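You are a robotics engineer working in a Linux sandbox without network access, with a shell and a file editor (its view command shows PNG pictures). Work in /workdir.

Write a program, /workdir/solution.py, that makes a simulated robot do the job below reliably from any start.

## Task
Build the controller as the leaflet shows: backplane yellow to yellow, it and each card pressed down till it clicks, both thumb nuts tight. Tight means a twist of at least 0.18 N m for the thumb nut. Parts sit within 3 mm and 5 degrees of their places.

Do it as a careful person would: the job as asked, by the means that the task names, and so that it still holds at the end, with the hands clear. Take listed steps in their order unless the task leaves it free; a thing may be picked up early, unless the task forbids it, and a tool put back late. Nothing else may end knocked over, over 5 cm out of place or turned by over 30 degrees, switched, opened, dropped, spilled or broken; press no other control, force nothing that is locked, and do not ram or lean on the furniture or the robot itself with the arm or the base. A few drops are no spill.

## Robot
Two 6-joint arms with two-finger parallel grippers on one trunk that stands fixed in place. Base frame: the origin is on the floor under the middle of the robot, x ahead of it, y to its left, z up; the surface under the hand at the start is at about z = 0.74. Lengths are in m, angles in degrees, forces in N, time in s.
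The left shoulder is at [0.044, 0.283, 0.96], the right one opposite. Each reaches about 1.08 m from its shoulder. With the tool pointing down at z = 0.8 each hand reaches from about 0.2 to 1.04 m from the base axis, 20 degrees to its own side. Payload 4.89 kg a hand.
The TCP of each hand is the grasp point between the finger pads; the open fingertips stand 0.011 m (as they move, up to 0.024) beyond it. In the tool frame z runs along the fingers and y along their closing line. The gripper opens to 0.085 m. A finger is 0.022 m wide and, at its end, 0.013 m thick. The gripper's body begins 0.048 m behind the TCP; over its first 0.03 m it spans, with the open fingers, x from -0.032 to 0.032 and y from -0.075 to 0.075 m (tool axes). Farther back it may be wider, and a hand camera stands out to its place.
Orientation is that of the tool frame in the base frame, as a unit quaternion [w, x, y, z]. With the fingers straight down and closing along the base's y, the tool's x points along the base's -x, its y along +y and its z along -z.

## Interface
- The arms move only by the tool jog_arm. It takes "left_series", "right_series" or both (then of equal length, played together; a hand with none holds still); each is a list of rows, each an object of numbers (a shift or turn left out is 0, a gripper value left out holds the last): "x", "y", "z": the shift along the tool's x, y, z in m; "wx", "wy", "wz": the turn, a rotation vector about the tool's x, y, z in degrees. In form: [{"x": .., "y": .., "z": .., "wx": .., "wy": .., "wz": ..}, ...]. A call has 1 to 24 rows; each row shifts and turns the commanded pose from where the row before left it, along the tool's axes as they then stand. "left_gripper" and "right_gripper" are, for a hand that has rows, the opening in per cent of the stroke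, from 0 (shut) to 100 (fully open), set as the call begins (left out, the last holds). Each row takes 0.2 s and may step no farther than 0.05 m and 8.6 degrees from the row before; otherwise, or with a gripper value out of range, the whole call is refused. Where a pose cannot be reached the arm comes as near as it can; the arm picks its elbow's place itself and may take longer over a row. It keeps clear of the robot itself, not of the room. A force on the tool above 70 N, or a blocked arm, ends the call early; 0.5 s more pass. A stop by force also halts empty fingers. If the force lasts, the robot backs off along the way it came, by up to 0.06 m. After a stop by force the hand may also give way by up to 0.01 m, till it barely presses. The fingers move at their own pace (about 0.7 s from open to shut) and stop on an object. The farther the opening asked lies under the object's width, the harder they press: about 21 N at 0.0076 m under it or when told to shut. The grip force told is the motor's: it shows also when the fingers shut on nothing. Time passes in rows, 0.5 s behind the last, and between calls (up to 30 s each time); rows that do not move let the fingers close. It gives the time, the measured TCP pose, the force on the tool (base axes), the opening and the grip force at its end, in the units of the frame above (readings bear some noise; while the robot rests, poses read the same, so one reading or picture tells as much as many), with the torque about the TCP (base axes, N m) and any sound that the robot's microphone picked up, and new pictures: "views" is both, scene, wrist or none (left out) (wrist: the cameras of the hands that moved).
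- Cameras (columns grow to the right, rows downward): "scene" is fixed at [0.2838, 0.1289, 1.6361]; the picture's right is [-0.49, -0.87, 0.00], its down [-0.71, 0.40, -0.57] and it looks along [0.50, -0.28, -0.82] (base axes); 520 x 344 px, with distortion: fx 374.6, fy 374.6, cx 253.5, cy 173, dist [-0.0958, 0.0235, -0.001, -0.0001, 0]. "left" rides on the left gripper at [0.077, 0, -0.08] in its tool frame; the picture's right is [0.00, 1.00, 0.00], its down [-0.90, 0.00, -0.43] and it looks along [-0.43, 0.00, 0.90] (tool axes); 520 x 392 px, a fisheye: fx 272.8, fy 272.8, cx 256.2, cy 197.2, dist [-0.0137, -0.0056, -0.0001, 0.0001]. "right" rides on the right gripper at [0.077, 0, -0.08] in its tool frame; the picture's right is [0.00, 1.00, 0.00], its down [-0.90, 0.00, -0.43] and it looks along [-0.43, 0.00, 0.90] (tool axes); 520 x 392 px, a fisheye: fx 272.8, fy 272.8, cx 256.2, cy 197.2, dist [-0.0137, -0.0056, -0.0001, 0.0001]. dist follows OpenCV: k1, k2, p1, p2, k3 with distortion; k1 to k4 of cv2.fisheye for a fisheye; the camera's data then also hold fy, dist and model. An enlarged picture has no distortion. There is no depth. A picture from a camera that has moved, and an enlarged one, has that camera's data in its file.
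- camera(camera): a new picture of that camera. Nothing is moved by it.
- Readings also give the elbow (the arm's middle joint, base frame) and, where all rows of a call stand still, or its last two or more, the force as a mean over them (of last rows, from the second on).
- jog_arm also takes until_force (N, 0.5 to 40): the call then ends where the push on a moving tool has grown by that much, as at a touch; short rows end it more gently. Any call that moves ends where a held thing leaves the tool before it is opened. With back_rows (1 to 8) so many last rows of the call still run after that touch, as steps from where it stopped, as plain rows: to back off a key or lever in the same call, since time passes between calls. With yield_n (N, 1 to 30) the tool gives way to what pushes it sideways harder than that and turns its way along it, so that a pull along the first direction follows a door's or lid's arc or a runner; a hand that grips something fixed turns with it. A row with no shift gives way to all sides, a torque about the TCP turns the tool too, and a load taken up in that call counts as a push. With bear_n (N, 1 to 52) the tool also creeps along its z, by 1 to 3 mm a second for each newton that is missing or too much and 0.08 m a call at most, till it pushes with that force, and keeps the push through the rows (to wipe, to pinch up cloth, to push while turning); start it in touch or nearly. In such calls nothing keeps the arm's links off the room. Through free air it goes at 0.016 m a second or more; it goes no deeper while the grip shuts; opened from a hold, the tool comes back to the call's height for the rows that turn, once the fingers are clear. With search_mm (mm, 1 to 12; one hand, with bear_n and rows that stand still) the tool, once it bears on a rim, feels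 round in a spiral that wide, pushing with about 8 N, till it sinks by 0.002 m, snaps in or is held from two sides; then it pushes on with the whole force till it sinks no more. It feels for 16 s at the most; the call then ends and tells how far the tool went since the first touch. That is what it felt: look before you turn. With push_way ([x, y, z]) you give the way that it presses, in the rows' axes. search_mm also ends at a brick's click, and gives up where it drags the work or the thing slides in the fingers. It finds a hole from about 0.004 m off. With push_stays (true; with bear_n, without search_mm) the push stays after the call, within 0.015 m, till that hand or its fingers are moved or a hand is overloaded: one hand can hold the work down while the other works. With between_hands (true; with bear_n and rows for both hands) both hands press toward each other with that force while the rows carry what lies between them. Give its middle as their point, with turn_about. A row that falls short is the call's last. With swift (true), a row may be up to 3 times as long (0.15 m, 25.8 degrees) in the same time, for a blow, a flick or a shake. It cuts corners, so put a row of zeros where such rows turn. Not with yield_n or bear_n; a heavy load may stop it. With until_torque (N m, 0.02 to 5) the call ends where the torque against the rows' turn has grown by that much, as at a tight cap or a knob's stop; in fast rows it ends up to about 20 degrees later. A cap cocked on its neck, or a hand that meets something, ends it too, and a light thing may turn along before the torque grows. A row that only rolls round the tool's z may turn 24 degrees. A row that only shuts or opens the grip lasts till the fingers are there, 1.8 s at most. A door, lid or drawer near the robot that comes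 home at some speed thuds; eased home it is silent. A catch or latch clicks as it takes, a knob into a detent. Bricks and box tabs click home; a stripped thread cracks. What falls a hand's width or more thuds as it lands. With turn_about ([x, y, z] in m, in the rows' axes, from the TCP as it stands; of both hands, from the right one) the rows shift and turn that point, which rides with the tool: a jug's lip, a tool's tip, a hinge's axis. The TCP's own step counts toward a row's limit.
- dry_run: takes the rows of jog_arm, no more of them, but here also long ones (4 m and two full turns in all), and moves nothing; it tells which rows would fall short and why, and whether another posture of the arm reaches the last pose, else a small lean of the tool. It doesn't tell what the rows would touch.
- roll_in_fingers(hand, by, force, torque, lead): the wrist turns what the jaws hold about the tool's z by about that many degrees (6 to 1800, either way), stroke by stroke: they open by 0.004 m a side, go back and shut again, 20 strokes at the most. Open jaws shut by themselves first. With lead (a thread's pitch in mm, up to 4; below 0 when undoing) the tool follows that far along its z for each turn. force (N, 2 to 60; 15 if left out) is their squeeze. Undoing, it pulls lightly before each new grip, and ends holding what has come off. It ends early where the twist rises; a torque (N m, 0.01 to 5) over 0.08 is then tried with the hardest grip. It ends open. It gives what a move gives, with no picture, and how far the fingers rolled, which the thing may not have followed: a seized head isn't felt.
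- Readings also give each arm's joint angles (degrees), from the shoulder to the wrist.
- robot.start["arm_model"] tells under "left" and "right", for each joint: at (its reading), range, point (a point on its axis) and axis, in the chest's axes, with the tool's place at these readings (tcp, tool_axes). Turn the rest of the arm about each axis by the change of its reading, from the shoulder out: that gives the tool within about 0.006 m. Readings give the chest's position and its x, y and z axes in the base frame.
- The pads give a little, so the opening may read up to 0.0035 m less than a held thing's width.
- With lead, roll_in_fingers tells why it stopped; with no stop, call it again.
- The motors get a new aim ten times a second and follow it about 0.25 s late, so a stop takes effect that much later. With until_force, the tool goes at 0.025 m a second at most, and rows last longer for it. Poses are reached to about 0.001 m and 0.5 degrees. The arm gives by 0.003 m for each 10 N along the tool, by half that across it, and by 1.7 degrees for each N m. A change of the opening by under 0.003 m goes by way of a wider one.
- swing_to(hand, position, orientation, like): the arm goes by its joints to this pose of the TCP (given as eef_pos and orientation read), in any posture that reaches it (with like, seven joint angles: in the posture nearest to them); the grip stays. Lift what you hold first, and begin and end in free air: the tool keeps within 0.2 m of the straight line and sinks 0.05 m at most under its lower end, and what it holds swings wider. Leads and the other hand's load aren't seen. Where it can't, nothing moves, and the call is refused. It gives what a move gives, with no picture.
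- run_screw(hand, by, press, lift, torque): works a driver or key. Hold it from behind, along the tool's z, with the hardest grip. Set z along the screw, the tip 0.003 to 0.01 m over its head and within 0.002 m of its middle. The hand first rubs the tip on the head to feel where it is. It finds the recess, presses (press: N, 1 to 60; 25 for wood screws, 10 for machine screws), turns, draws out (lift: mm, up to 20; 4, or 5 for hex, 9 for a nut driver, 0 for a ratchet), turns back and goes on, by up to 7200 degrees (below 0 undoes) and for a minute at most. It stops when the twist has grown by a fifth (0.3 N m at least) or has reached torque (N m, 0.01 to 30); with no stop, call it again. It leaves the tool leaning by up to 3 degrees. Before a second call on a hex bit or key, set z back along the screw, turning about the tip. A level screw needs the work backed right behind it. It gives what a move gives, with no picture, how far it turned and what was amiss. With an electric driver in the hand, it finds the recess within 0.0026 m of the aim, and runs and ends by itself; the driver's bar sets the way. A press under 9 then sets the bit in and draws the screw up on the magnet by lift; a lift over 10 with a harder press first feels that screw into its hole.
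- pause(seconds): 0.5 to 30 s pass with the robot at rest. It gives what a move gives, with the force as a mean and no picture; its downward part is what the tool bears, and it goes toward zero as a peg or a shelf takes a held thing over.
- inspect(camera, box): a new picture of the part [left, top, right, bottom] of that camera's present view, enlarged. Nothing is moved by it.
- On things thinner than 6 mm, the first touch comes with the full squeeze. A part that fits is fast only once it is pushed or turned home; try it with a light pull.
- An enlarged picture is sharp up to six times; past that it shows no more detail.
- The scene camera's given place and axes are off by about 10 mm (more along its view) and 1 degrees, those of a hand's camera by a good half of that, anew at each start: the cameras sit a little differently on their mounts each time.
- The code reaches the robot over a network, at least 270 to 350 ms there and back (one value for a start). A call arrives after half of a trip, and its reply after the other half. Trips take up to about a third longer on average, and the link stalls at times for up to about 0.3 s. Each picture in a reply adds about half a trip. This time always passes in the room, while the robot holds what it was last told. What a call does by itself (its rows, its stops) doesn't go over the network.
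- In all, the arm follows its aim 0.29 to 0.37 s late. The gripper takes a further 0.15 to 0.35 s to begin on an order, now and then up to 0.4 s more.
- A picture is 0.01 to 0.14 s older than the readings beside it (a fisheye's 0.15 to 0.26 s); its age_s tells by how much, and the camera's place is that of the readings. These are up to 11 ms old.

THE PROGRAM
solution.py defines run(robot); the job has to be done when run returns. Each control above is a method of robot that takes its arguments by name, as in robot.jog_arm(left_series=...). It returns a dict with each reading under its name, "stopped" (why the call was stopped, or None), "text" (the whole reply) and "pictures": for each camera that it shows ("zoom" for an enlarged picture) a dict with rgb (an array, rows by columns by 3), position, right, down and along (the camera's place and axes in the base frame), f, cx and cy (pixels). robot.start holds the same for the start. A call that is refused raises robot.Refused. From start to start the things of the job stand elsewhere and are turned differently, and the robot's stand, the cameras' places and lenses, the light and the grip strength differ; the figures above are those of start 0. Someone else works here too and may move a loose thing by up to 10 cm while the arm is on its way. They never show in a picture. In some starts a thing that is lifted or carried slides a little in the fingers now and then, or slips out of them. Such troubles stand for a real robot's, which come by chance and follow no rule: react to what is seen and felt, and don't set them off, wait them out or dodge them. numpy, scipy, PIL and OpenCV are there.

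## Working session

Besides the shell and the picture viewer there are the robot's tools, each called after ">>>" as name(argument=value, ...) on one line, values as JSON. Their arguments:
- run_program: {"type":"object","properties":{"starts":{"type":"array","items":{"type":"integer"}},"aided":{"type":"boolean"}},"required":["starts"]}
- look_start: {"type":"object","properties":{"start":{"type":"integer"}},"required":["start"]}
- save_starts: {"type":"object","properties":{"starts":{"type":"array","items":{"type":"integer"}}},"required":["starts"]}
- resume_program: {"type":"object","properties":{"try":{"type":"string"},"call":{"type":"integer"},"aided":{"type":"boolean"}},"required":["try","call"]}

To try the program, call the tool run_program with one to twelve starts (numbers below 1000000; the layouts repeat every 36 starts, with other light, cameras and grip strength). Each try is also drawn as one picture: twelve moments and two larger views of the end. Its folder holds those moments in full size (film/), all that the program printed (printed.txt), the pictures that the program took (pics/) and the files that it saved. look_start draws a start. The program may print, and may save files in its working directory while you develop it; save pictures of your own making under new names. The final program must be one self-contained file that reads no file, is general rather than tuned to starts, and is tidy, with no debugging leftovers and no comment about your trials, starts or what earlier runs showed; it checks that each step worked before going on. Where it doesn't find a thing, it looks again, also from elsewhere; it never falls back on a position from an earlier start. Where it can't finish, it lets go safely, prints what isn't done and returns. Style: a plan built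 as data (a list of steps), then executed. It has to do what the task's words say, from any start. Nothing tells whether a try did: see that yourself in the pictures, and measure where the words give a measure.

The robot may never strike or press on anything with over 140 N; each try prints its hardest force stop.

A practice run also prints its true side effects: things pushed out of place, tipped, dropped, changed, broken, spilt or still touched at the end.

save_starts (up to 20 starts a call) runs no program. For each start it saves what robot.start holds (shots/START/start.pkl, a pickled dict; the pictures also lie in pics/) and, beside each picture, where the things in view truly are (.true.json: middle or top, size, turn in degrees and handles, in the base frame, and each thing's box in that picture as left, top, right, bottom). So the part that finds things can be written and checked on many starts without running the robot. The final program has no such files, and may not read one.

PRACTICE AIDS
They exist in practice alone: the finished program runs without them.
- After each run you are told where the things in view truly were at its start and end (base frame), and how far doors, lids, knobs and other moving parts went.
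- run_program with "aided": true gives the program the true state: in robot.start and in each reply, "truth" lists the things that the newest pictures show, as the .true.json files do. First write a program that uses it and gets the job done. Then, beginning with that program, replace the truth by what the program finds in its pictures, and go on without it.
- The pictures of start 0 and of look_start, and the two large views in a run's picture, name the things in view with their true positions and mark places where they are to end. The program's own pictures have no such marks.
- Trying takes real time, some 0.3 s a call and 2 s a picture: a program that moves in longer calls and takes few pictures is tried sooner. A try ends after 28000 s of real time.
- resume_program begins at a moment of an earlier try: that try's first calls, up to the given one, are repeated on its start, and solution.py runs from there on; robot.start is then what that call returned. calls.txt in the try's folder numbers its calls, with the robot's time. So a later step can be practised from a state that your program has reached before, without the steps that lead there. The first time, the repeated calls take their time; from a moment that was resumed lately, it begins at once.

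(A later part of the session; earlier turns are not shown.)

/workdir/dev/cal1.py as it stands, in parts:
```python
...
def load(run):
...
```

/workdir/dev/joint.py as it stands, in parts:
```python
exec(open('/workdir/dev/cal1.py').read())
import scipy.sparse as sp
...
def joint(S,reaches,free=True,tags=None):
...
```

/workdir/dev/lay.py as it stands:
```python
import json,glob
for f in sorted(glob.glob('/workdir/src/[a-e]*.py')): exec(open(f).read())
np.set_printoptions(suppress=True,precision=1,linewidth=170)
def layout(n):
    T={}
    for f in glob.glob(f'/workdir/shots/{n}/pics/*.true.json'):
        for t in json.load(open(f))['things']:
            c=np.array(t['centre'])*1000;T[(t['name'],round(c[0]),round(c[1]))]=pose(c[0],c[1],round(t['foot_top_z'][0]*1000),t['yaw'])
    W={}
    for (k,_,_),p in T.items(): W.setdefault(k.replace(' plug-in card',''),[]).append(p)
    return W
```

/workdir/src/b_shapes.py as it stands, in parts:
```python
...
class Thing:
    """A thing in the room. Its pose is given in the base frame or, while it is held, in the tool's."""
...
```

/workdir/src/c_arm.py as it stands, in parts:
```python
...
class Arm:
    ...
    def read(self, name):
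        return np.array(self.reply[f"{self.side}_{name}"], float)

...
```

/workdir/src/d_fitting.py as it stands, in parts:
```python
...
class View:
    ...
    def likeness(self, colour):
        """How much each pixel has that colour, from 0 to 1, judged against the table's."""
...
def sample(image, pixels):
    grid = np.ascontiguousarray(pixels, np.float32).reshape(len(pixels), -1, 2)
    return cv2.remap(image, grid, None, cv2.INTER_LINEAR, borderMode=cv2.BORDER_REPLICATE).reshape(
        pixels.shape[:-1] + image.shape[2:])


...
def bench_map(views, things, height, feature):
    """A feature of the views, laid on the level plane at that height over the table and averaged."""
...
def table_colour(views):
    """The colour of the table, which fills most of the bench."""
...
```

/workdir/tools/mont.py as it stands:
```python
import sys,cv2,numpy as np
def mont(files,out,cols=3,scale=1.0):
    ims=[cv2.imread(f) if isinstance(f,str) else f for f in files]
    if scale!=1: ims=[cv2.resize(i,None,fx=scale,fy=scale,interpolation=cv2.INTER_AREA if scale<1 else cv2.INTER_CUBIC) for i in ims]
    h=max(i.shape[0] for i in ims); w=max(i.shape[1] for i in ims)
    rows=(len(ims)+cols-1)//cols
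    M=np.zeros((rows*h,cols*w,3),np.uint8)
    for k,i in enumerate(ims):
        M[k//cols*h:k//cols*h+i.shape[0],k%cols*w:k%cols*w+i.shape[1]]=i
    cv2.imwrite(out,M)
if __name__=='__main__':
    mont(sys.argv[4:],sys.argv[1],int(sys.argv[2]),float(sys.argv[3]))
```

```bash
cd /workdir && cat > /tmp/t8.py <<'EOF'
exec(open('/workdir/dev/cal1.py').read())
Dn,M,P=pickle.load(open('/workdir/dev/joint.pkl','rb'));ims=[]
SH=dict(cage=CAGE,bp=BACKPLANE,bar=BAR,nut=NUT,card=CARDS['red'],rack=RACK,fan=FAN,filt=FILTER,stand=STAND)
for st in (2,5,7,12):
    run=f'020_start{st}';tr,arms,V=load(run);sv=[v for v in V if v.tag=='survey']
    for k,a in arms.items():
        a.mount=M[run,k];a.table_colour=table_colour([v for v in sv if v.arm is a])
    things=[Thing(n,SH[n],p) for n,p in P[run]]
    rgb=np.dstack([bench_map(sv,things,0,lambda v,px:sample(v.rgb/v.arm.table_colour,px)[...,c]) for c in (2,1,0)])
    b=bench_map(sv,things,0,lambda v,px:sample(v.likeness('bare'),px))
    ims+=[np.clip(rgb*170,0,255).astype('uint8')[::-1,::-1],np.repeat((b*255).astype('uint8')[::-1,::-1,None],3,2)]
mont(ims,'/workdir/v/a.png',2,1.8)
EOF
python3 /tmp/t8.py
```

```text
(no output)
```

View /workdir/v/a.png

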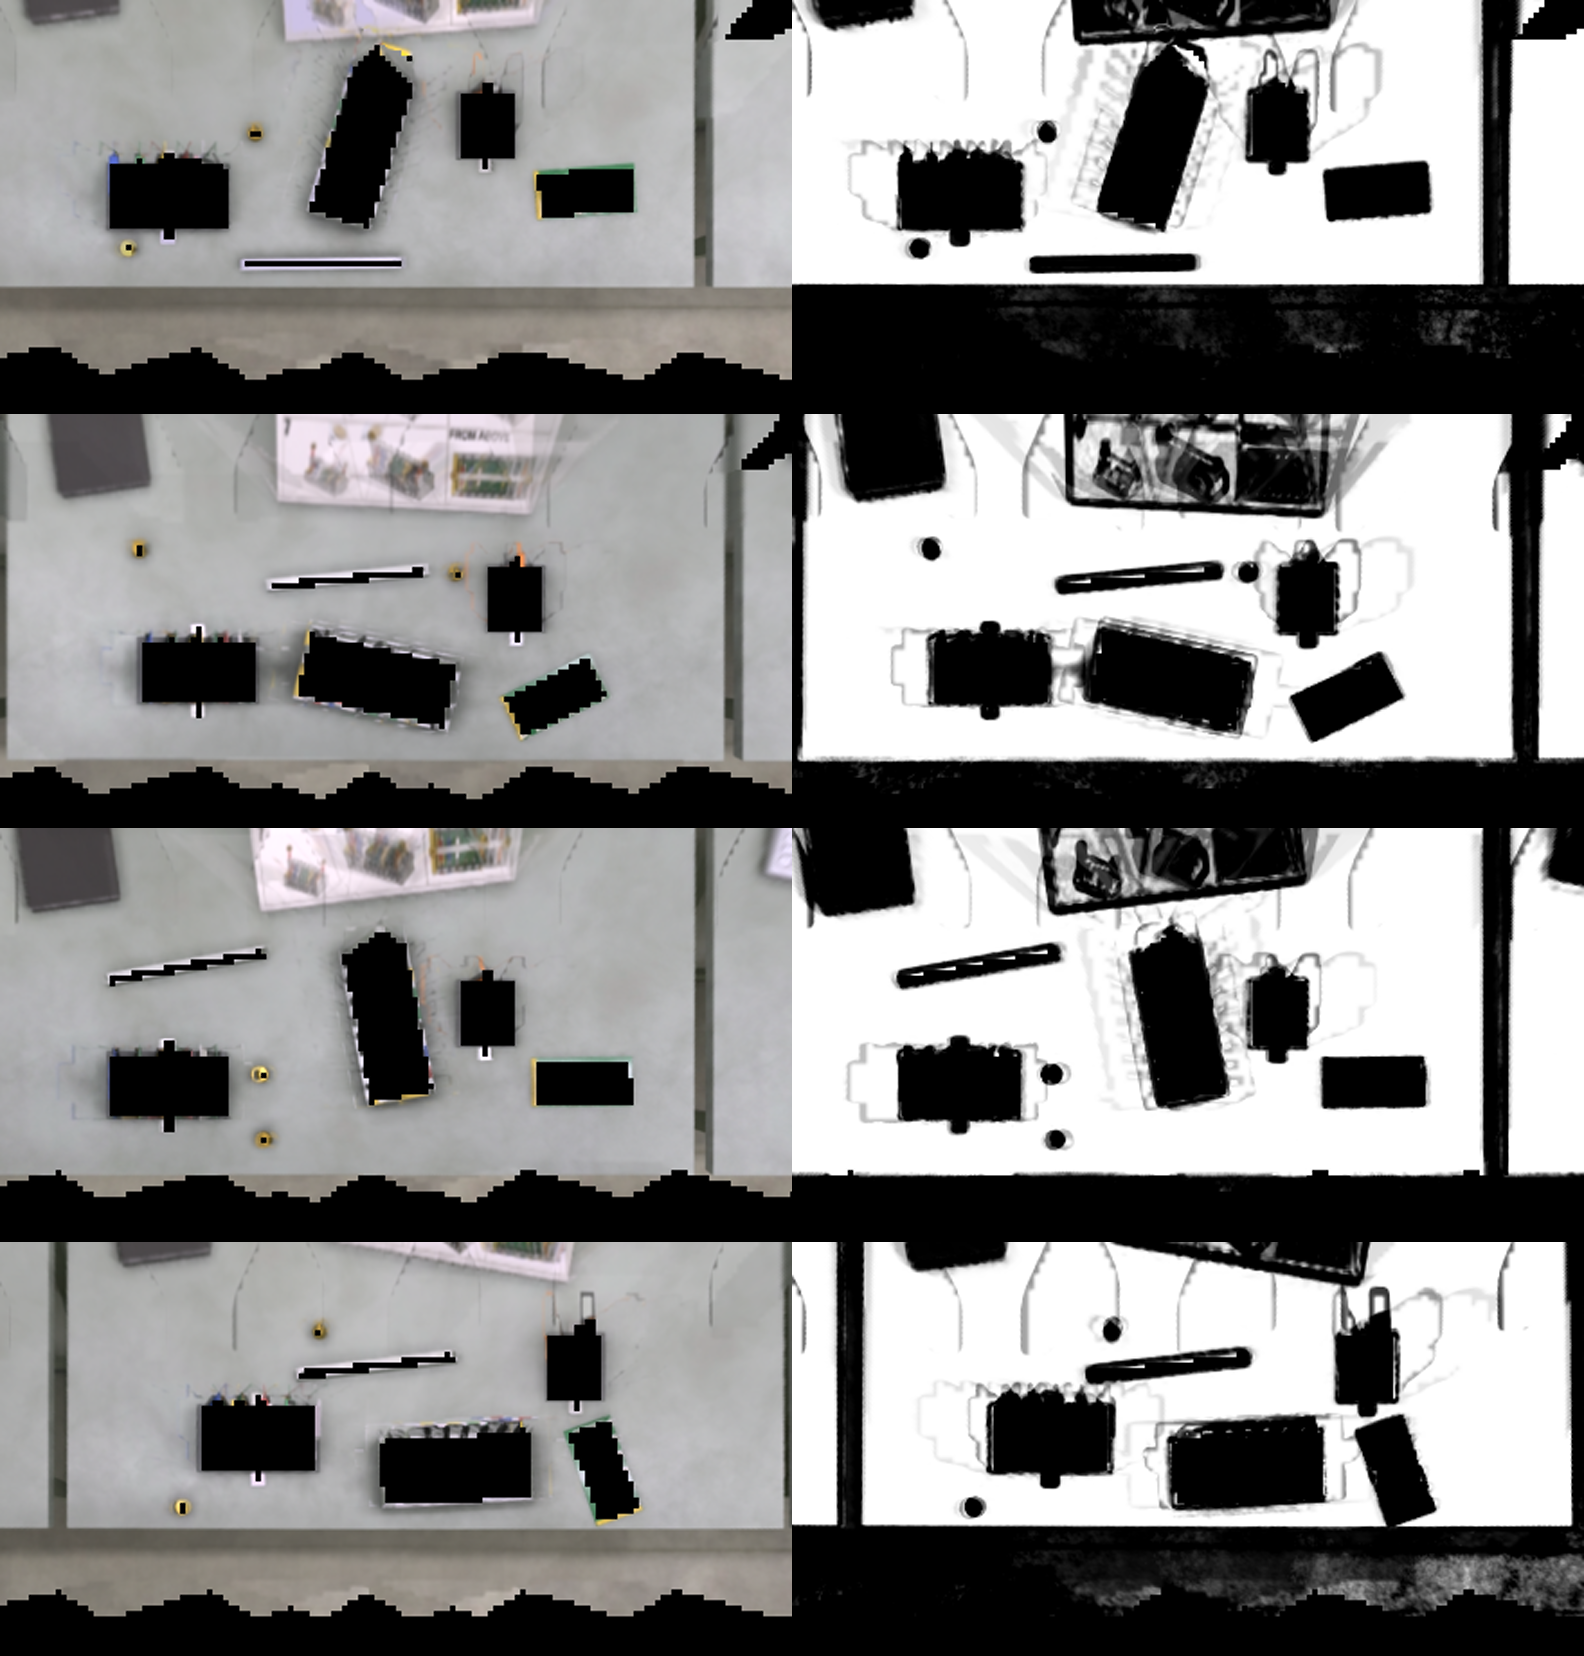

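```bash
cd /workdir
for r in 009 012 015 016; do echo == $r; cut -c1-170 runs/${r}_start0/printed.txt | grep -v "^True\|^False" | tail -22; done
```

```text
== 009
z 44 t 78.6 p [0.729, -0.1732, 0.7836] F [-0.1, -0.3, -0.5] T [-0.02, 0.0, 0.01] w 0.0383 20.7 None []
z 43 t 80.2 p [0.729, -0.1733, 0.7836] F [0.0, -0.2, -1.5] T [0.0, 0.02, 0.0] w 0.0383 20.8 None []
z 42 t 81.8 p [0.7286, -0.1739, 0.7818] F [0.6, -0.1, -0.8] T [-0.03, -0.01, -0.02] w 0.0383 21.3 None []
z 41 t 83.3 p [0.7289, -0.1729, 0.7811] F [0.6, 0.2, -1.0] T [-0.01, 0.01, -0.01] w 0.0383 20.3 None []
z 40 t 84.8 p [0.7289, -0.1729, 0.7808] F [-0.5, -0.7, -0.9] T [-0.01, 0.0, -0.03] w 0.0383 20.5 None []
z 39 t 86.4 p [0.7282, -0.1735, 0.7797] F [-2.4, 0.9, 0.1] T [-0.07, 0.01, 0.01] w 0.0383 21.0 None []
z 38 t 87.9 p [0.7282, -0.1735, 0.7796] F [-3.9, 1.4, 2.6] T [-0.04, 0.01, -0.01] w 0.0383 21.0 None []
z 37 t 89.5 p [0.7282, -0.1735, 0.7796] F [-4.4, 0.4, 2.4] T [-0.05, -0.01, 0.0] w 0.0383 20.6 None []
z 36 t 91.0 p [0.7281, -0.1735, 0.7795] F [-4.6, 1.0, 4.0] T [-0.05, 0.04, 0.01] w 0.0383 20.7 None []
z 35 t 92.6 p [0.7272, -0.1723, 0.7777] F [-5.7, 1.9, 6.4] T [0.05, 0.18, 0.36] w 0.0383 21.3 None ['heard: snap']
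z 34 t 94.1 p [0.7288, -0.1729, 0.7774] F [-3.9, 1.5, 4.7] T [-0.29, 0.03, 0.08] w 0.0383 21.3 None []
z 33 t 95.7 p [0.7288, -0.1729, 0.7773] F [-6.7, 0.6, 7.6] T [0.18, 0.23, -0.05] w 0.0383 21.2 None []
z 32 t 97.2 p [0.7288, -0.1729, 0.7773] F [-5.8, -0.1, 8.2] T [0.18, 0.25, -0.03] w 0.0383 20.6 None []
z 31 t 98.7 p [0.7289, -0.1729, 0.7773] F [-5.9, -0.3, 11.7] T [0.13, 0.26, -0.03] w 0.0383 21.1 None []
z 30 t 100.3 p [0.7289, -0.1729, 0.7772] F [-7.8, -0.4, 13.3] T [0.09, 0.23, 0.0] w 0.0383 20.5 None []
z 29 t 101.9 p [0.7289, -0.1729, 0.7772] F [-6.4, -0.5, 14.3] T [0.0, 0.23, 0.0] w 0.0383 20.5 None []
z 28 t 103.5 p [0.7289, -0.1729, 0.7772] F [-7.6, -1.0, 16.8] T [-0.02, 0.19, 0.06] w 0.0383 20.6 None []
z 27 t 105.0 p [0.7283, -0.1731, 0.776] F [-7.4, -0.4, 17.8] T [0.03, 0.14, -0.01] w 0.0383 20.9 None []
z 26 t 106.5 p [0.7285, -0.1731, 0.7755] F [-8.6, -0.3, 17.8] T [0.01, 0.17, 0.04] w 0.0383 21.2 None []
z 25 t 108.1 p [0.7282, -0.1725, 0.7751] F [-8.1, 2.0, 20.5] T [0.04, 0.18, 0.03] w 0.0383 20.6 None []
z 24 t 109.6 p [0.7282, -0.1725, 0.7751] F [-8.7, 1.8, 23.2] T [0.01, 0.15, 0.01] w 0.0383 20.6 None []
z 23 t 111.2 p [0.7283, -0.1725, 0.7751] F [-8.3, 1.1, 26.4] T [0.04, 0.22, 0.03] w 0.0383 20.7 None []
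== 012
z -1 t 175.9 cmd [ 759.5 -235.7  851. ] d [ 0.9 -0.5  2.3] F [ 3.2 -2.3  4.7] T [-0.08  0.03  0.05] w 12.2 
z -2 t 177.4 cmd [ 759.5 -235.7  850. ] d [ 0.9 -0.5  3.3] F [ 1.5 -1.6  6.6] T [-0.09  0.06  0.04] w 12.2 
z -3 t 179.1 cmd [ 759.5 -235.7  849. ] d [ 1.  -0.6  4.3] F [ 1.5 -2.8  8.1] T [-0.08  0.05  0.02] w 12.2 
open t 181.8 cmd [ 759.5 -235.7  849. ] d [ 1.1 -0.7  4.2] F [-0.3 -0.2 -0.7] T [-0.02  0.03  0.05] w 15.3 
touch True
 t 187.5 cmd [ 759.5 -235.7  865.6] d [-0.8  0.2 -0. ] F [-0.8 -0.7  1.6] T [ 0.02 -0.01 -0.02] w 0.0 STOP
press t 189.1 cmd [ 759.4 -235.7  865.1] d [-0.8  0.2  0.5] F [-0.3 -0.6  2.2] T [-0.02  0.   -0.02] w 0.0 
press t 190.6 cmd [ 759.4 -235.7  863.6] d [-0.9  0.3  1.9] F [ 2.  -0.7  5.7] T [-0.05  0.    0.03] w 0.0 
press t 192.2 cmd [ 759.4 -235.7  862.1] d [-0.7  0.3  3.4] F [-1.2 -0.7  9.1] T [-0.1   0.02  0.02] w 0.0 
press t 193.8 cmd [ 759.4 -235.7  860.6] d [-0.6  0.3  4.7] F [-2.  -0.6 13.5] T [-0.1   0.09  0.05] w 0.0  heard: pop
press t 195.3 cmd [ 759.4 -235.7  859.1] d [-0.6  0.4  6.2] F [ 0.  -1.2 13.9] T [-0.11  0.05  0.02] w 0.0 
press t 196.9 cmd [ 759.4 -235.7  857.6] d [-0.5  0.5  7.6] F [-0.7 -1.7 17.4] T [-0.14  0.06  0.02] w 0.0 
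press t 198.4 cmd [ 759.4 -235.7  856.1] d [-0.5  0.5  9.1] F [-1.2 -1.2 20.5] T [-0.19  0.03  0.05] w 0.0 
press t 200.0 cmd [ 759.4 -235.7  854.6] d [-0.4  0.6 10.5] F [-1.9 -0.9 24.1] T [-0.16  0.08 -0.01] w 0.0 
press t 201.5 cmd [ 759.4 -235.7  853.1] d [-0.4  0.5 12. ] F [-1.2  0.6 25.8] T [-0.16  0.08 -0.02] w 0.0 
press t 203.1 cmd [ 759.4 -235.7  851.6] d [ 0.7 -0.1 15.1] F [-3.2 -1.1 28.5] T [-0.18  0.11  0.02] w 0.0 
press t 204.6 cmd [ 759.4 -235.7  850.1] d [ 0.6 -0.2 16.6] F [-3.1 -0.3 31.2] T [-0.23  0.06 -0.03] w 0.0 
press t 206.2 cmd [ 759.4 -235.7  848.6] d [ 0.7 -0.3 18.1] F [-3.  -0.8 33.4] T [-0.23  0.13  0.01] w 0.0 
press t 207.7 cmd [ 759.4 -235.7  847.1] d [ 0.8 -0.3 19.5] F [-4.   0.  37.8] T [-0.26  0.13 -0.04] w 0.0 
press t 209.3 cmd [ 759.4 -235.7  845.6] d [ 0.9 -0.3 21. ] F [-6.5 -1.5 40.2] T [-0.26  0.18  0.02] w 0.0 
press t 210.8 cmd [ 759.4 -235.7  844.1] d [ 1.  -0.3 22.5] F [-7.  -1.4 43.3] T [-0.29  0.22 -0.03] w 0.0 
press t 212.4 cmd [ 759.4 -235.7  842.6] d [ 1.  -0.3 23.9] F [-9.2 -1.9 45.5] T [-0.32  0.19 -0.01] w 0.0 
== 015
push t 273.8 cmd [ 721.4 -162.4  789.7] d [-0.8  0.2  0.3] F [-0.1  0.   0.1] T [ 0.01  0.03 -0.02] w 0.0 
push t 275.4 cmd [ 721.3 -162.3  788.8] d [-0.4  0.3  0. ] F [ 1.2 -0.2  0.5] T [0.01 0.02 0.  ] w 0.0 
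push t 276.9 cmd [ 721.3 -162.3  787.8] d [ 0.  -0.5  0.9] F [-0.2  0.6  0.8] T [-0.01 -0.02 -0.01] w 0.0 
push t 278.5 cmd [ 721.3 -162.3  786.8] d [ 0.  -0.5  1.5] F [ 0.1 -0.9  2.4] T [ 0.    0.03 -0.03] w 0.0 
push t 280.0 cmd [ 721.3 -162.3  785.8] d [-0.5 -1.4  1.2] F [-0.8 -1.1  2.8] T [ 0.   -0.01 -0.03] w 0.0  heard: snap
push t 281.6 cmd [ 721.3 -162.3  784.8] d [-0.6 -1.4  2.2] F [-0.5 -1.4  5.2] T [0.05 0.01 0.02] w 0.0 
push t 283.2 cmd [ 721.3 -162.3  783.8] d [-0.6 -1.5  3.2] F [-1.7 -1.3  7. ] T [0.05 0.01 0.02] w 0.0 
push t 284.8 cmd [ 721.3 -162.3  782.8] d [-0.5 -1.5  4.1] F [-2.1 -0.5 10. ] T [0.05 0.06 0.02] w 0.0 
push t 286.4 cmd [ 721.3 -162.3  781.8] d [-0.5 -1.5  5.1] F [-3.5 -0.5 11.3] T [0.01 0.06 0.06] w 0.0 
push t 287.9 cmd [ 721.3 -162.3  780.8] d [-0.5 -1.5  6.1] F [-3.8 -0.6 13.8] T [0.08 0.05 0.04] w 0.0 
push t 289.4 cmd [ 721.3 -162.3  779.8] d [-0.5 -1.6  7.1] F [-4.5 -2.4 16. ] T [0.02 0.14 0.07] w 0.0 
push t 291.0 cmd [ 721.3 -162.3  778.8] d [-0.5 -1.6  8.1] F [-5.1 -1.6 17.5] T [0.05 0.09 0.08] w 0.0 
== 016
lift t 344.6 cmd [ 860.  -405.   970.9] d [-0.2 -0.3 -0.4] F [ 0.4 -0.3 -0.6] T [ 0.02 -0.01 -0.02] w 11.9 
in t 355.7 cmd [675.2 -82.8 858. ] d [ 0.1 -0.3  0. ] F [-0.9  0.6 -1. ] T [ 0.01  0.03 -0.05] w 11.9 
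push t 366.5 cmd [675.  -82.9 851. ] d [-0.8 -0.4  1.5] F [-3.9  0.   5.4] T [ 0.12  0.02 -0.07] w 11.9 
push t 368.0 cmd [675.  -82.9 850. ] d [-1.  -0.1  2.5] F [-4.3 -3.   6.7] T [ 0.03 -0.02 -0.02] w 11.9 
push t 369.6 cmd [675.  -82.9 849. ] d [-0.9 -0.3  3.5] F [-4.2 -0.9  9.2] T [ 0.07  0.   -0.07] w 11.9 
shut t 384.4 cmd [ 885.1 -136.   765. ] d [ 0.8  0.  -0.4] F [-0.2 -0.1  0.3] T [ 0.03  0.01 -0.03] w 18.2 
lift t 386.4 cmd [ 885. -136.  905.] d [ 0.1  0.  -0.4] F [-0.8  0.3 -2.4] T [-0.03 -0.02 -0.05] w 18.2 
bar down t 393.8 cmd [ 713.  -151.   866.2] d [ 2.1  0.3 -0. ] F [ 0.7  0.3 -0.7] T [-0.01 -0.01  0.02] w 18.2 STOP
Traceback (most recent call last):
  File "solution.py", line 309, in run
    L.move(raised(nut,150),opening=45);L.move(raised(nut,30));L.feel(nut,5);L.grip(0);brief(L,'shut');L.move(raised(nut,150))
    ~~~~~~^^^^^^^^^^^^^^^^^^^^^^^^^^^^
  File "solution.py", line 259, in move
    return self.follow(poses[1:] + [poses[-1]] * rest, opening, **options)
           ~~~~~~~~~~~^^^^^^^^^^^^^^^^^^^^^^^^^^^^^^^^^^^^^^^^^^^^^^^^^^^^
  File "solution.py", line 241, in follow
    raise Trouble(f"the {self.side} arm was held up ({stop or 'out of reach'})")
<run_path>.Trouble: the left arm was held up (out of reach)
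```

```bash
cd /workdir && ls -la . src dev tools && cat src/a_geometry.py src/b_shapes.py
```

```text
.:
total 60
drwxr-xr-x 10 agent agent  4096 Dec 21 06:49 .
drwxr-xr-x 22 root  root   4096 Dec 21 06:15 ..
drwxr-xr-x  3 agent agent  4096 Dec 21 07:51 dev
drwxr-xr-x  2 agent agent  4096 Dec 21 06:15 pics
drwxr-xr-x 22 agent agent  4096 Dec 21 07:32 runs
drwxr-xr-x 42 agent agent  4096 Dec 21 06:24 shots
-rw-r--r--  1 agent agent 12405 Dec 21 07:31 solution.py
drwxr-xr-x  2 agent agent  4096 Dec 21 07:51 src
drwxr-xr-x  3 agent agent  4096 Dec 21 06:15 start0
drwxr-xr-x  2 agent agent  4096 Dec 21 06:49 tools
drwxr-xr-x  2 agent agent  4096 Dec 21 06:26 v

dev:
total 72
drwxr-xr-x  3 agent agent  4096 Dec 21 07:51 .
drwxr-xr-x 10 agent agent  4096 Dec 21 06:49 ..
drwxr-xr-x  2 agent agent  4096 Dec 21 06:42 __pycache__
-rw-r--r--  1 agent agent  1587 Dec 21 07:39 cal1.py
-rw-r--r--  1 agent agent   856 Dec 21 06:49 common.py
-rw-r--r--  1 agent agent  2506 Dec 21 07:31 e4.py
-rw-r--r--  1 agent agent  5711 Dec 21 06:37 fit0.py
-rw-r--r--  1 agent agent 14174 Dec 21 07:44 joint.pkl
-rw-r--r--  1 agent agent  8192 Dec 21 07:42 joint.py
-rw-r--r--  1 agent agent   535 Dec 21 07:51 lay.py
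-rw-r--r--  1 agent agent  4872 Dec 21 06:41 lib0.py
-rw-r--r--  1 agent agent   715 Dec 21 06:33 meas.py

src:
total 48
drwxr-xr-x  2 agent agent  4096 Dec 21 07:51 .
drwxr-xr-x 10 agent agent  4096 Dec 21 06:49 ..
-rw-r--r--  1 agent agent  2170 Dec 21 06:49 a_geometry.py
-rw-r--r--  1 agent agent  6648 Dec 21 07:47 b_shapes.py
-rw-r--r--  1 agent agent  6873 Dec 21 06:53 c_arm.py
-rw-r--r--  1 agent agent 14885 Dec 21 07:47 d_fitting.py
-rw-r--r--  1 agent agent  2486 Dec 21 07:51 e_planning.py

tools:
total 24
drwxr-xr-x  2 agent agent 4096 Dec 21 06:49 .
drwxr-xr-x 10 agent agent 4096 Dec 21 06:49 ..
-rw-r--r--  1 agent agent  246 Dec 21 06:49 build.py
-rw-r--r--  1 agent agent  437 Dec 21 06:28 logpics.py
-rw-r--r--  1 agent agent  632 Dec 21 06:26 mont.py
-rw-r--r--  1 agent agent  849 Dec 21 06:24 tab.py
"""Builds the controller of the leaflet: backplane, six cards, filter, fan, bar and two thumb nuts.

Lengths are in mm and angles in degrees; poses are 4 x 4 matrices. Parts are found by fitting
their edges to the pictures of the hand cameras, which are calibrated on the cage first.
"""
import itertools
import re
from dataclasses import dataclass, field

import cv2
import numpy as np
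from scipy.spatial.transform import Rotation

TABLE = 740.0
SIDES = ("right", "left")


class Trouble(Exception):
    """A step did not go as it should."""


# ---------------------------------------------------------------- poses

def pose(x=0.0, y=0.0, z=0.0, yaw=0.0):
    c, s = np.cos(np.radians(yaw)), np.sin(np.radians(yaw))
    return np.array([[c, -s, 0, x], [s, c, 0, y], [0, 0, 1, z], [0, 0, 0, 1.0]])


def turn(x=0.0, y=0.0, z=0.0):
    """The pose of a rotation vector."""
    T = np.eye(4)
    T[:3, :3] = cv2.Rodrigues(np.radians([float(x), float(y), float(z)]))[0]
    return T


def twist(v):
    """The pose of a shift and a rotation vector."""
    T = turn(*v[3:])
    T[:3, 3] = v[:3]
    return T


def untwist(T):
    return np.r_[T[:3, 3], Rotation.from_matrix(T[:3, :3]).as_rotvec(degrees=True)]


def inv(T):
    out = np.eye(4)
    out[:3, :3] = T[:3, :3].T
    out[:3, 3] = -T[:3, :3].T @ T[:3, 3]
    return out


def apply(T, points):
    return np.asarray(points, float) @ T[:3, :3].T + T[:3, 3]


def nudged(T, v):
    """T shifted and turned about its own origin, along the base's axes."""
    out = turn(*v[3:]) @ T
    out[:3, 3] = T[:3, 3] + v[:3]
    return out


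def offset(A, B):
    """The nudge that takes A to B."""
    spin = Rotation.from_matrix(B[:3, :3] @ A[:3, :3].T).as_rotvec(degrees=True)
    return np.r_[B[:3, 3] - A[:3, 3], spin]


def raised(T, height):
    return pose(z=height) @ T


def yaw_of(T):
    return np.degrees(np.arctan2(T[1, 0], T[0, 0]))


def tilt_of(T):
    return np.degrees(np.arccos(np.clip(T[2, 2], -1, 1)))


def wrap(angle):
    return (angle + 180) % 360 - 180


def norm(v):
    return float(np.linalg.norm(v))


DOWN = np.diag([-1.0, 1, -1, 1])
MOUNT = pose(77, 0, -80) @ turn(y=-25.5) @ pose(yaw=90)




# ---------------------------------------------------------------- shapes

def box(x, y, z):
    """A box from three ranges; a single number stands for a range to both sides."""
    return np.array([np.sort([-r, r] if np.isscalar(r) else r) for r in (x, y, z)], float).T


def mirrored(axis, *boxes):
    flip = np.where(np.arange(3) == "xy".index(axis), -1, 1)
    return [*boxes, *(np.sort(b * flip, axis=0) for b in boxes)]


def shifted(boxes, xs):
    return [b + [x, 0, 0] for x in xs for b in boxes]


def ring(x, z, radius, count=12):
    angles = np.linspace(0, 2 * np.pi, count + 1)
    points = np.c_[x + radius * np.cos(angles), radius * np.sin(angles), np.full(count + 1, z)]
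    return list(zip(points, points[1:]))


def corners(b):
    return np.array(list(itertools.product(*b.T)))


def outline(boxes):
    return [(c[i], c[i | bit]) for c in map(corners, boxes) for i in range(8) for bit in (1, 2, 4) if not i & bit]


def dotted(lines, spacing):
    """The lines cut into short pieces."""
    pieces = []
    for a, b in np.array(lines, float):
        count = max(1, round(norm(b - a) / spacing))
        pieces += [a + np.outer([k + 0.12, k + 0.88], b - a) / count for k in range(count)]
    return np.array(pieces)


def hidden(points, eye, boxes):
    """Which of the points the boxes hide from the eye."""
    rays = (eye - points)[:, None]
    rays = np.where(np.abs(rays) < 1e-9, 1e-9, rays)
    low, high = (boxes[:, 0] + 0.15 - points[:, None]) / rays, (boxes[:, 1] - 0.15 - points[:, None]) / rays
    enter, leave = np.minimum(low, high).max(2), np.maximum(low, high).min(2)
    return ((enter < leave) & (leave > 0) & (enter < 1)).any(1)


def spots(xs, ys, z):
    return [(x, y, z) for x in xs for y in ys]


class Shape:
    """Solid boxes, and the pieces of edge and coloured spots by which they are recognised."""

    def __init__(self, boxes, lines=None, spacing=8.0, **colours):
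        self.boxes = np.array(boxes)
        self.pieces = dotted(outline(boxes) if lines is None else lines, spacing)
        self.colours = {colour: np.array(points, float) for colour, points in colours.items()}
        self.bounds = np.array([self.boxes[:, 0].min(0), self.boxes[:, 1].max(0)])


@dataclass(eq=False)
class Thing:
    """A thing in the room. Its pose is given in the base frame or, while it is held, in the tool's."""
    name: str
    shape: Shape
    pose: np.ndarray = None
    holder: object = None

    @property
    def place(self):
        return self.holder.T @ self.pose if self.holder else self.pose


# Each part's origin is the middle of its underside. In the finished controller all parts lie as
# the cage does: x along it, away from its yellow end.
CARD_SLOTS = (-98, -70, -42, -14, 14, 42)
FAN_SLOT, FILTER_SLOT, STUD = 78, 104, 124
RACK_SLOTS, STAND_SLOTS, HOLDER_FLOOR = (-85, -51, -17, 17, 51, 85), (25, -25), 5


def cage_shape():
    frame = [box(130, 58, (0.5, 6.5)), *mirrored("y", box(130, (54, 58), (45.3, 57))),
             *mirrored("x", box((118.3, 130), 54, (6.5, 57)), box((118.3, 130), 10.7, (57, 101.3))),
             *shifted(mirrored("y", box(4.6, (46.4, 53.8), (6.5, 58.2))), CARD_SLOTS + (FAN_SLOT, FILTER_SLOT)),
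             box((-116.8, -113), 45, (6.5, 12)), box((56, 60), 45, (6.5, 12)),
             *mirrored("y", box((-113, 56), (41.1, 45), (6.5, 12)))]
    marks = [((x + side, -58, 57), (x + side, -54, 57)) for x in CARD_SLOTS for side in (-9, 9)]
    return Shape(frame + shifted([box(3, 3, (101, 118))], (-STUD, STUD)), outline(frame) + marks,
                 yellow=spots([-124], [-45, -35, -25, 25, 35, 45], 57))


def holder_shape(length, slots):
    guides = shifted(mirrored("y", box(4.8, (46, 53.8), (4.2, 39))), slots)
    return Shape([box(length, 56, (0, 4.2)), *mirrored("y", box(11.4, (56, 77.3), (0, 2))), *guides],
                 dark=spots([5 - length, 0, length - 5], [-45, -20, 20, 45], 4.2), pale=spots([-7, 7], [-72, 72], 2))


def card_shape(colour):
    board = [box(0.9, 49.8, (8.5, 73)), box(5.8, 23.6, (69.7, 86.6))]
    handle = spots([0], [-16, -8, 0, 8, 16], 86.6) + spots([-5.8], [-12, -6, 0, 6, 12], 80)
    return Shape(board + [box(0.9, (-35, 22.5), (0, 8.5))], outline(board), 5.0, **{colour: handle})


def cassette_shape(thickness, colour):
    return Shape([box(thickness, 43.8, (0, 79.2)), box(min(thickness, 5.9), 23.5, (79.2, 93.4)),
                  *mirrored("y", box(0.8, (43.8, 50), (2, 69.5)))], spacing=5.0,
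                 **{colour: spots([0], [-16, 0, 16], 93.4) + spots([0], [-35, 35], 79.2)})


def bar_shape():
    solid = [box(135, 8.9, (0, 9.7))]
    return Shape(solid, outline(solid) + ring(-STUD, 9.7, 3.9, 8) + ring(STUD, 9.7, 3.9, 8),
                 even=spots(range(-105, 106, 15), [0], 9.7), bare=spots(range(-120, 121, 20), [-26, 26], 0))


def nut_shape():
    return Shape([box(12.2, 4.5, (0, 13.6)), box(4.5, 12.2, (0, 13.6)), box(9.1, 9.1, (0, 13.6))],
                 ring(0, 13.6, 13.4, 16) + ring(0, 0, 13.2, 16) + ring(0, 13.6, 3.5, 8),
                 yellow=[a for a, _ in ring(0, 13.6, 8.5, 8)])


def pads_shape():
    """The pads of the open fingers and the rim of the palm, in the tool frame."""
    lines = np.array([((11, 49.2, -26.4), (11, 49.2, 7)), ((11, 44.1, -26.4), (11, 44.1, 7)),
                      ((-11, 42.7, -24.4), (-11, 42.7, 7)), ((-7, 42.7, 11.1), (7, 42.7, 11.1)),
                      ((8.7, 44.2, 10.6), (8.7, 49.2, 10.6)), ((11, 44.5, -26.4), (11, 49.7, -26.4)),
                      ((15, 10, -52.1), (15, 19, -52.1))])
    return Shape([box(1, 1, (-200, -199))], [*lines, *(lines * [1, -1, 1])], 4.0)


CAGE, BAR, NUT, PADS = cage_shape(), bar_shape(), nut_shape(), pads_shape()
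RACK, STAND = holder_shape(102, RACK_SLOTS), holder_shape(50, STAND_SLOTS)
FAN, FILTER = cassette_shape(8.8, "dark"), cassette_shape(3.9, "orange")
CARDS = {colour: card_shape(colour) for colour in ("red", "blue", "pale", "green", "yellow")}
BACKPLANE = Shape([box(83.8, 41, (0, 1.6)), *shifted([box(5.3, (-38.4, 26.4), (1.6, 11.2))], range(-70, 71, 28))],
                  yellow=spots([-80], range(-30, 31, 15), 1.6),
                  green=spots(range(-56, 57, 28), [-25, 0, 35], 1.6))


def hand_in_view(opening):
    """Boxes that cover what the fingers and the palm hide from the hand's own camera."""
    inner, tip = opening / 2 + 0.3, fingertip(opening)
    return np.array(mirrored("y", box(12, (inner, inner + 7.5), (-20, tip + 1)),
                             box(12, (inner + 7, inner + 14), (-20, tip - 4)),
                             box(19, (inner - 0.12 * opening, inner + 42), (-80, tip - 38)))
                    + [box(16, 45, (-80, -51))])
```

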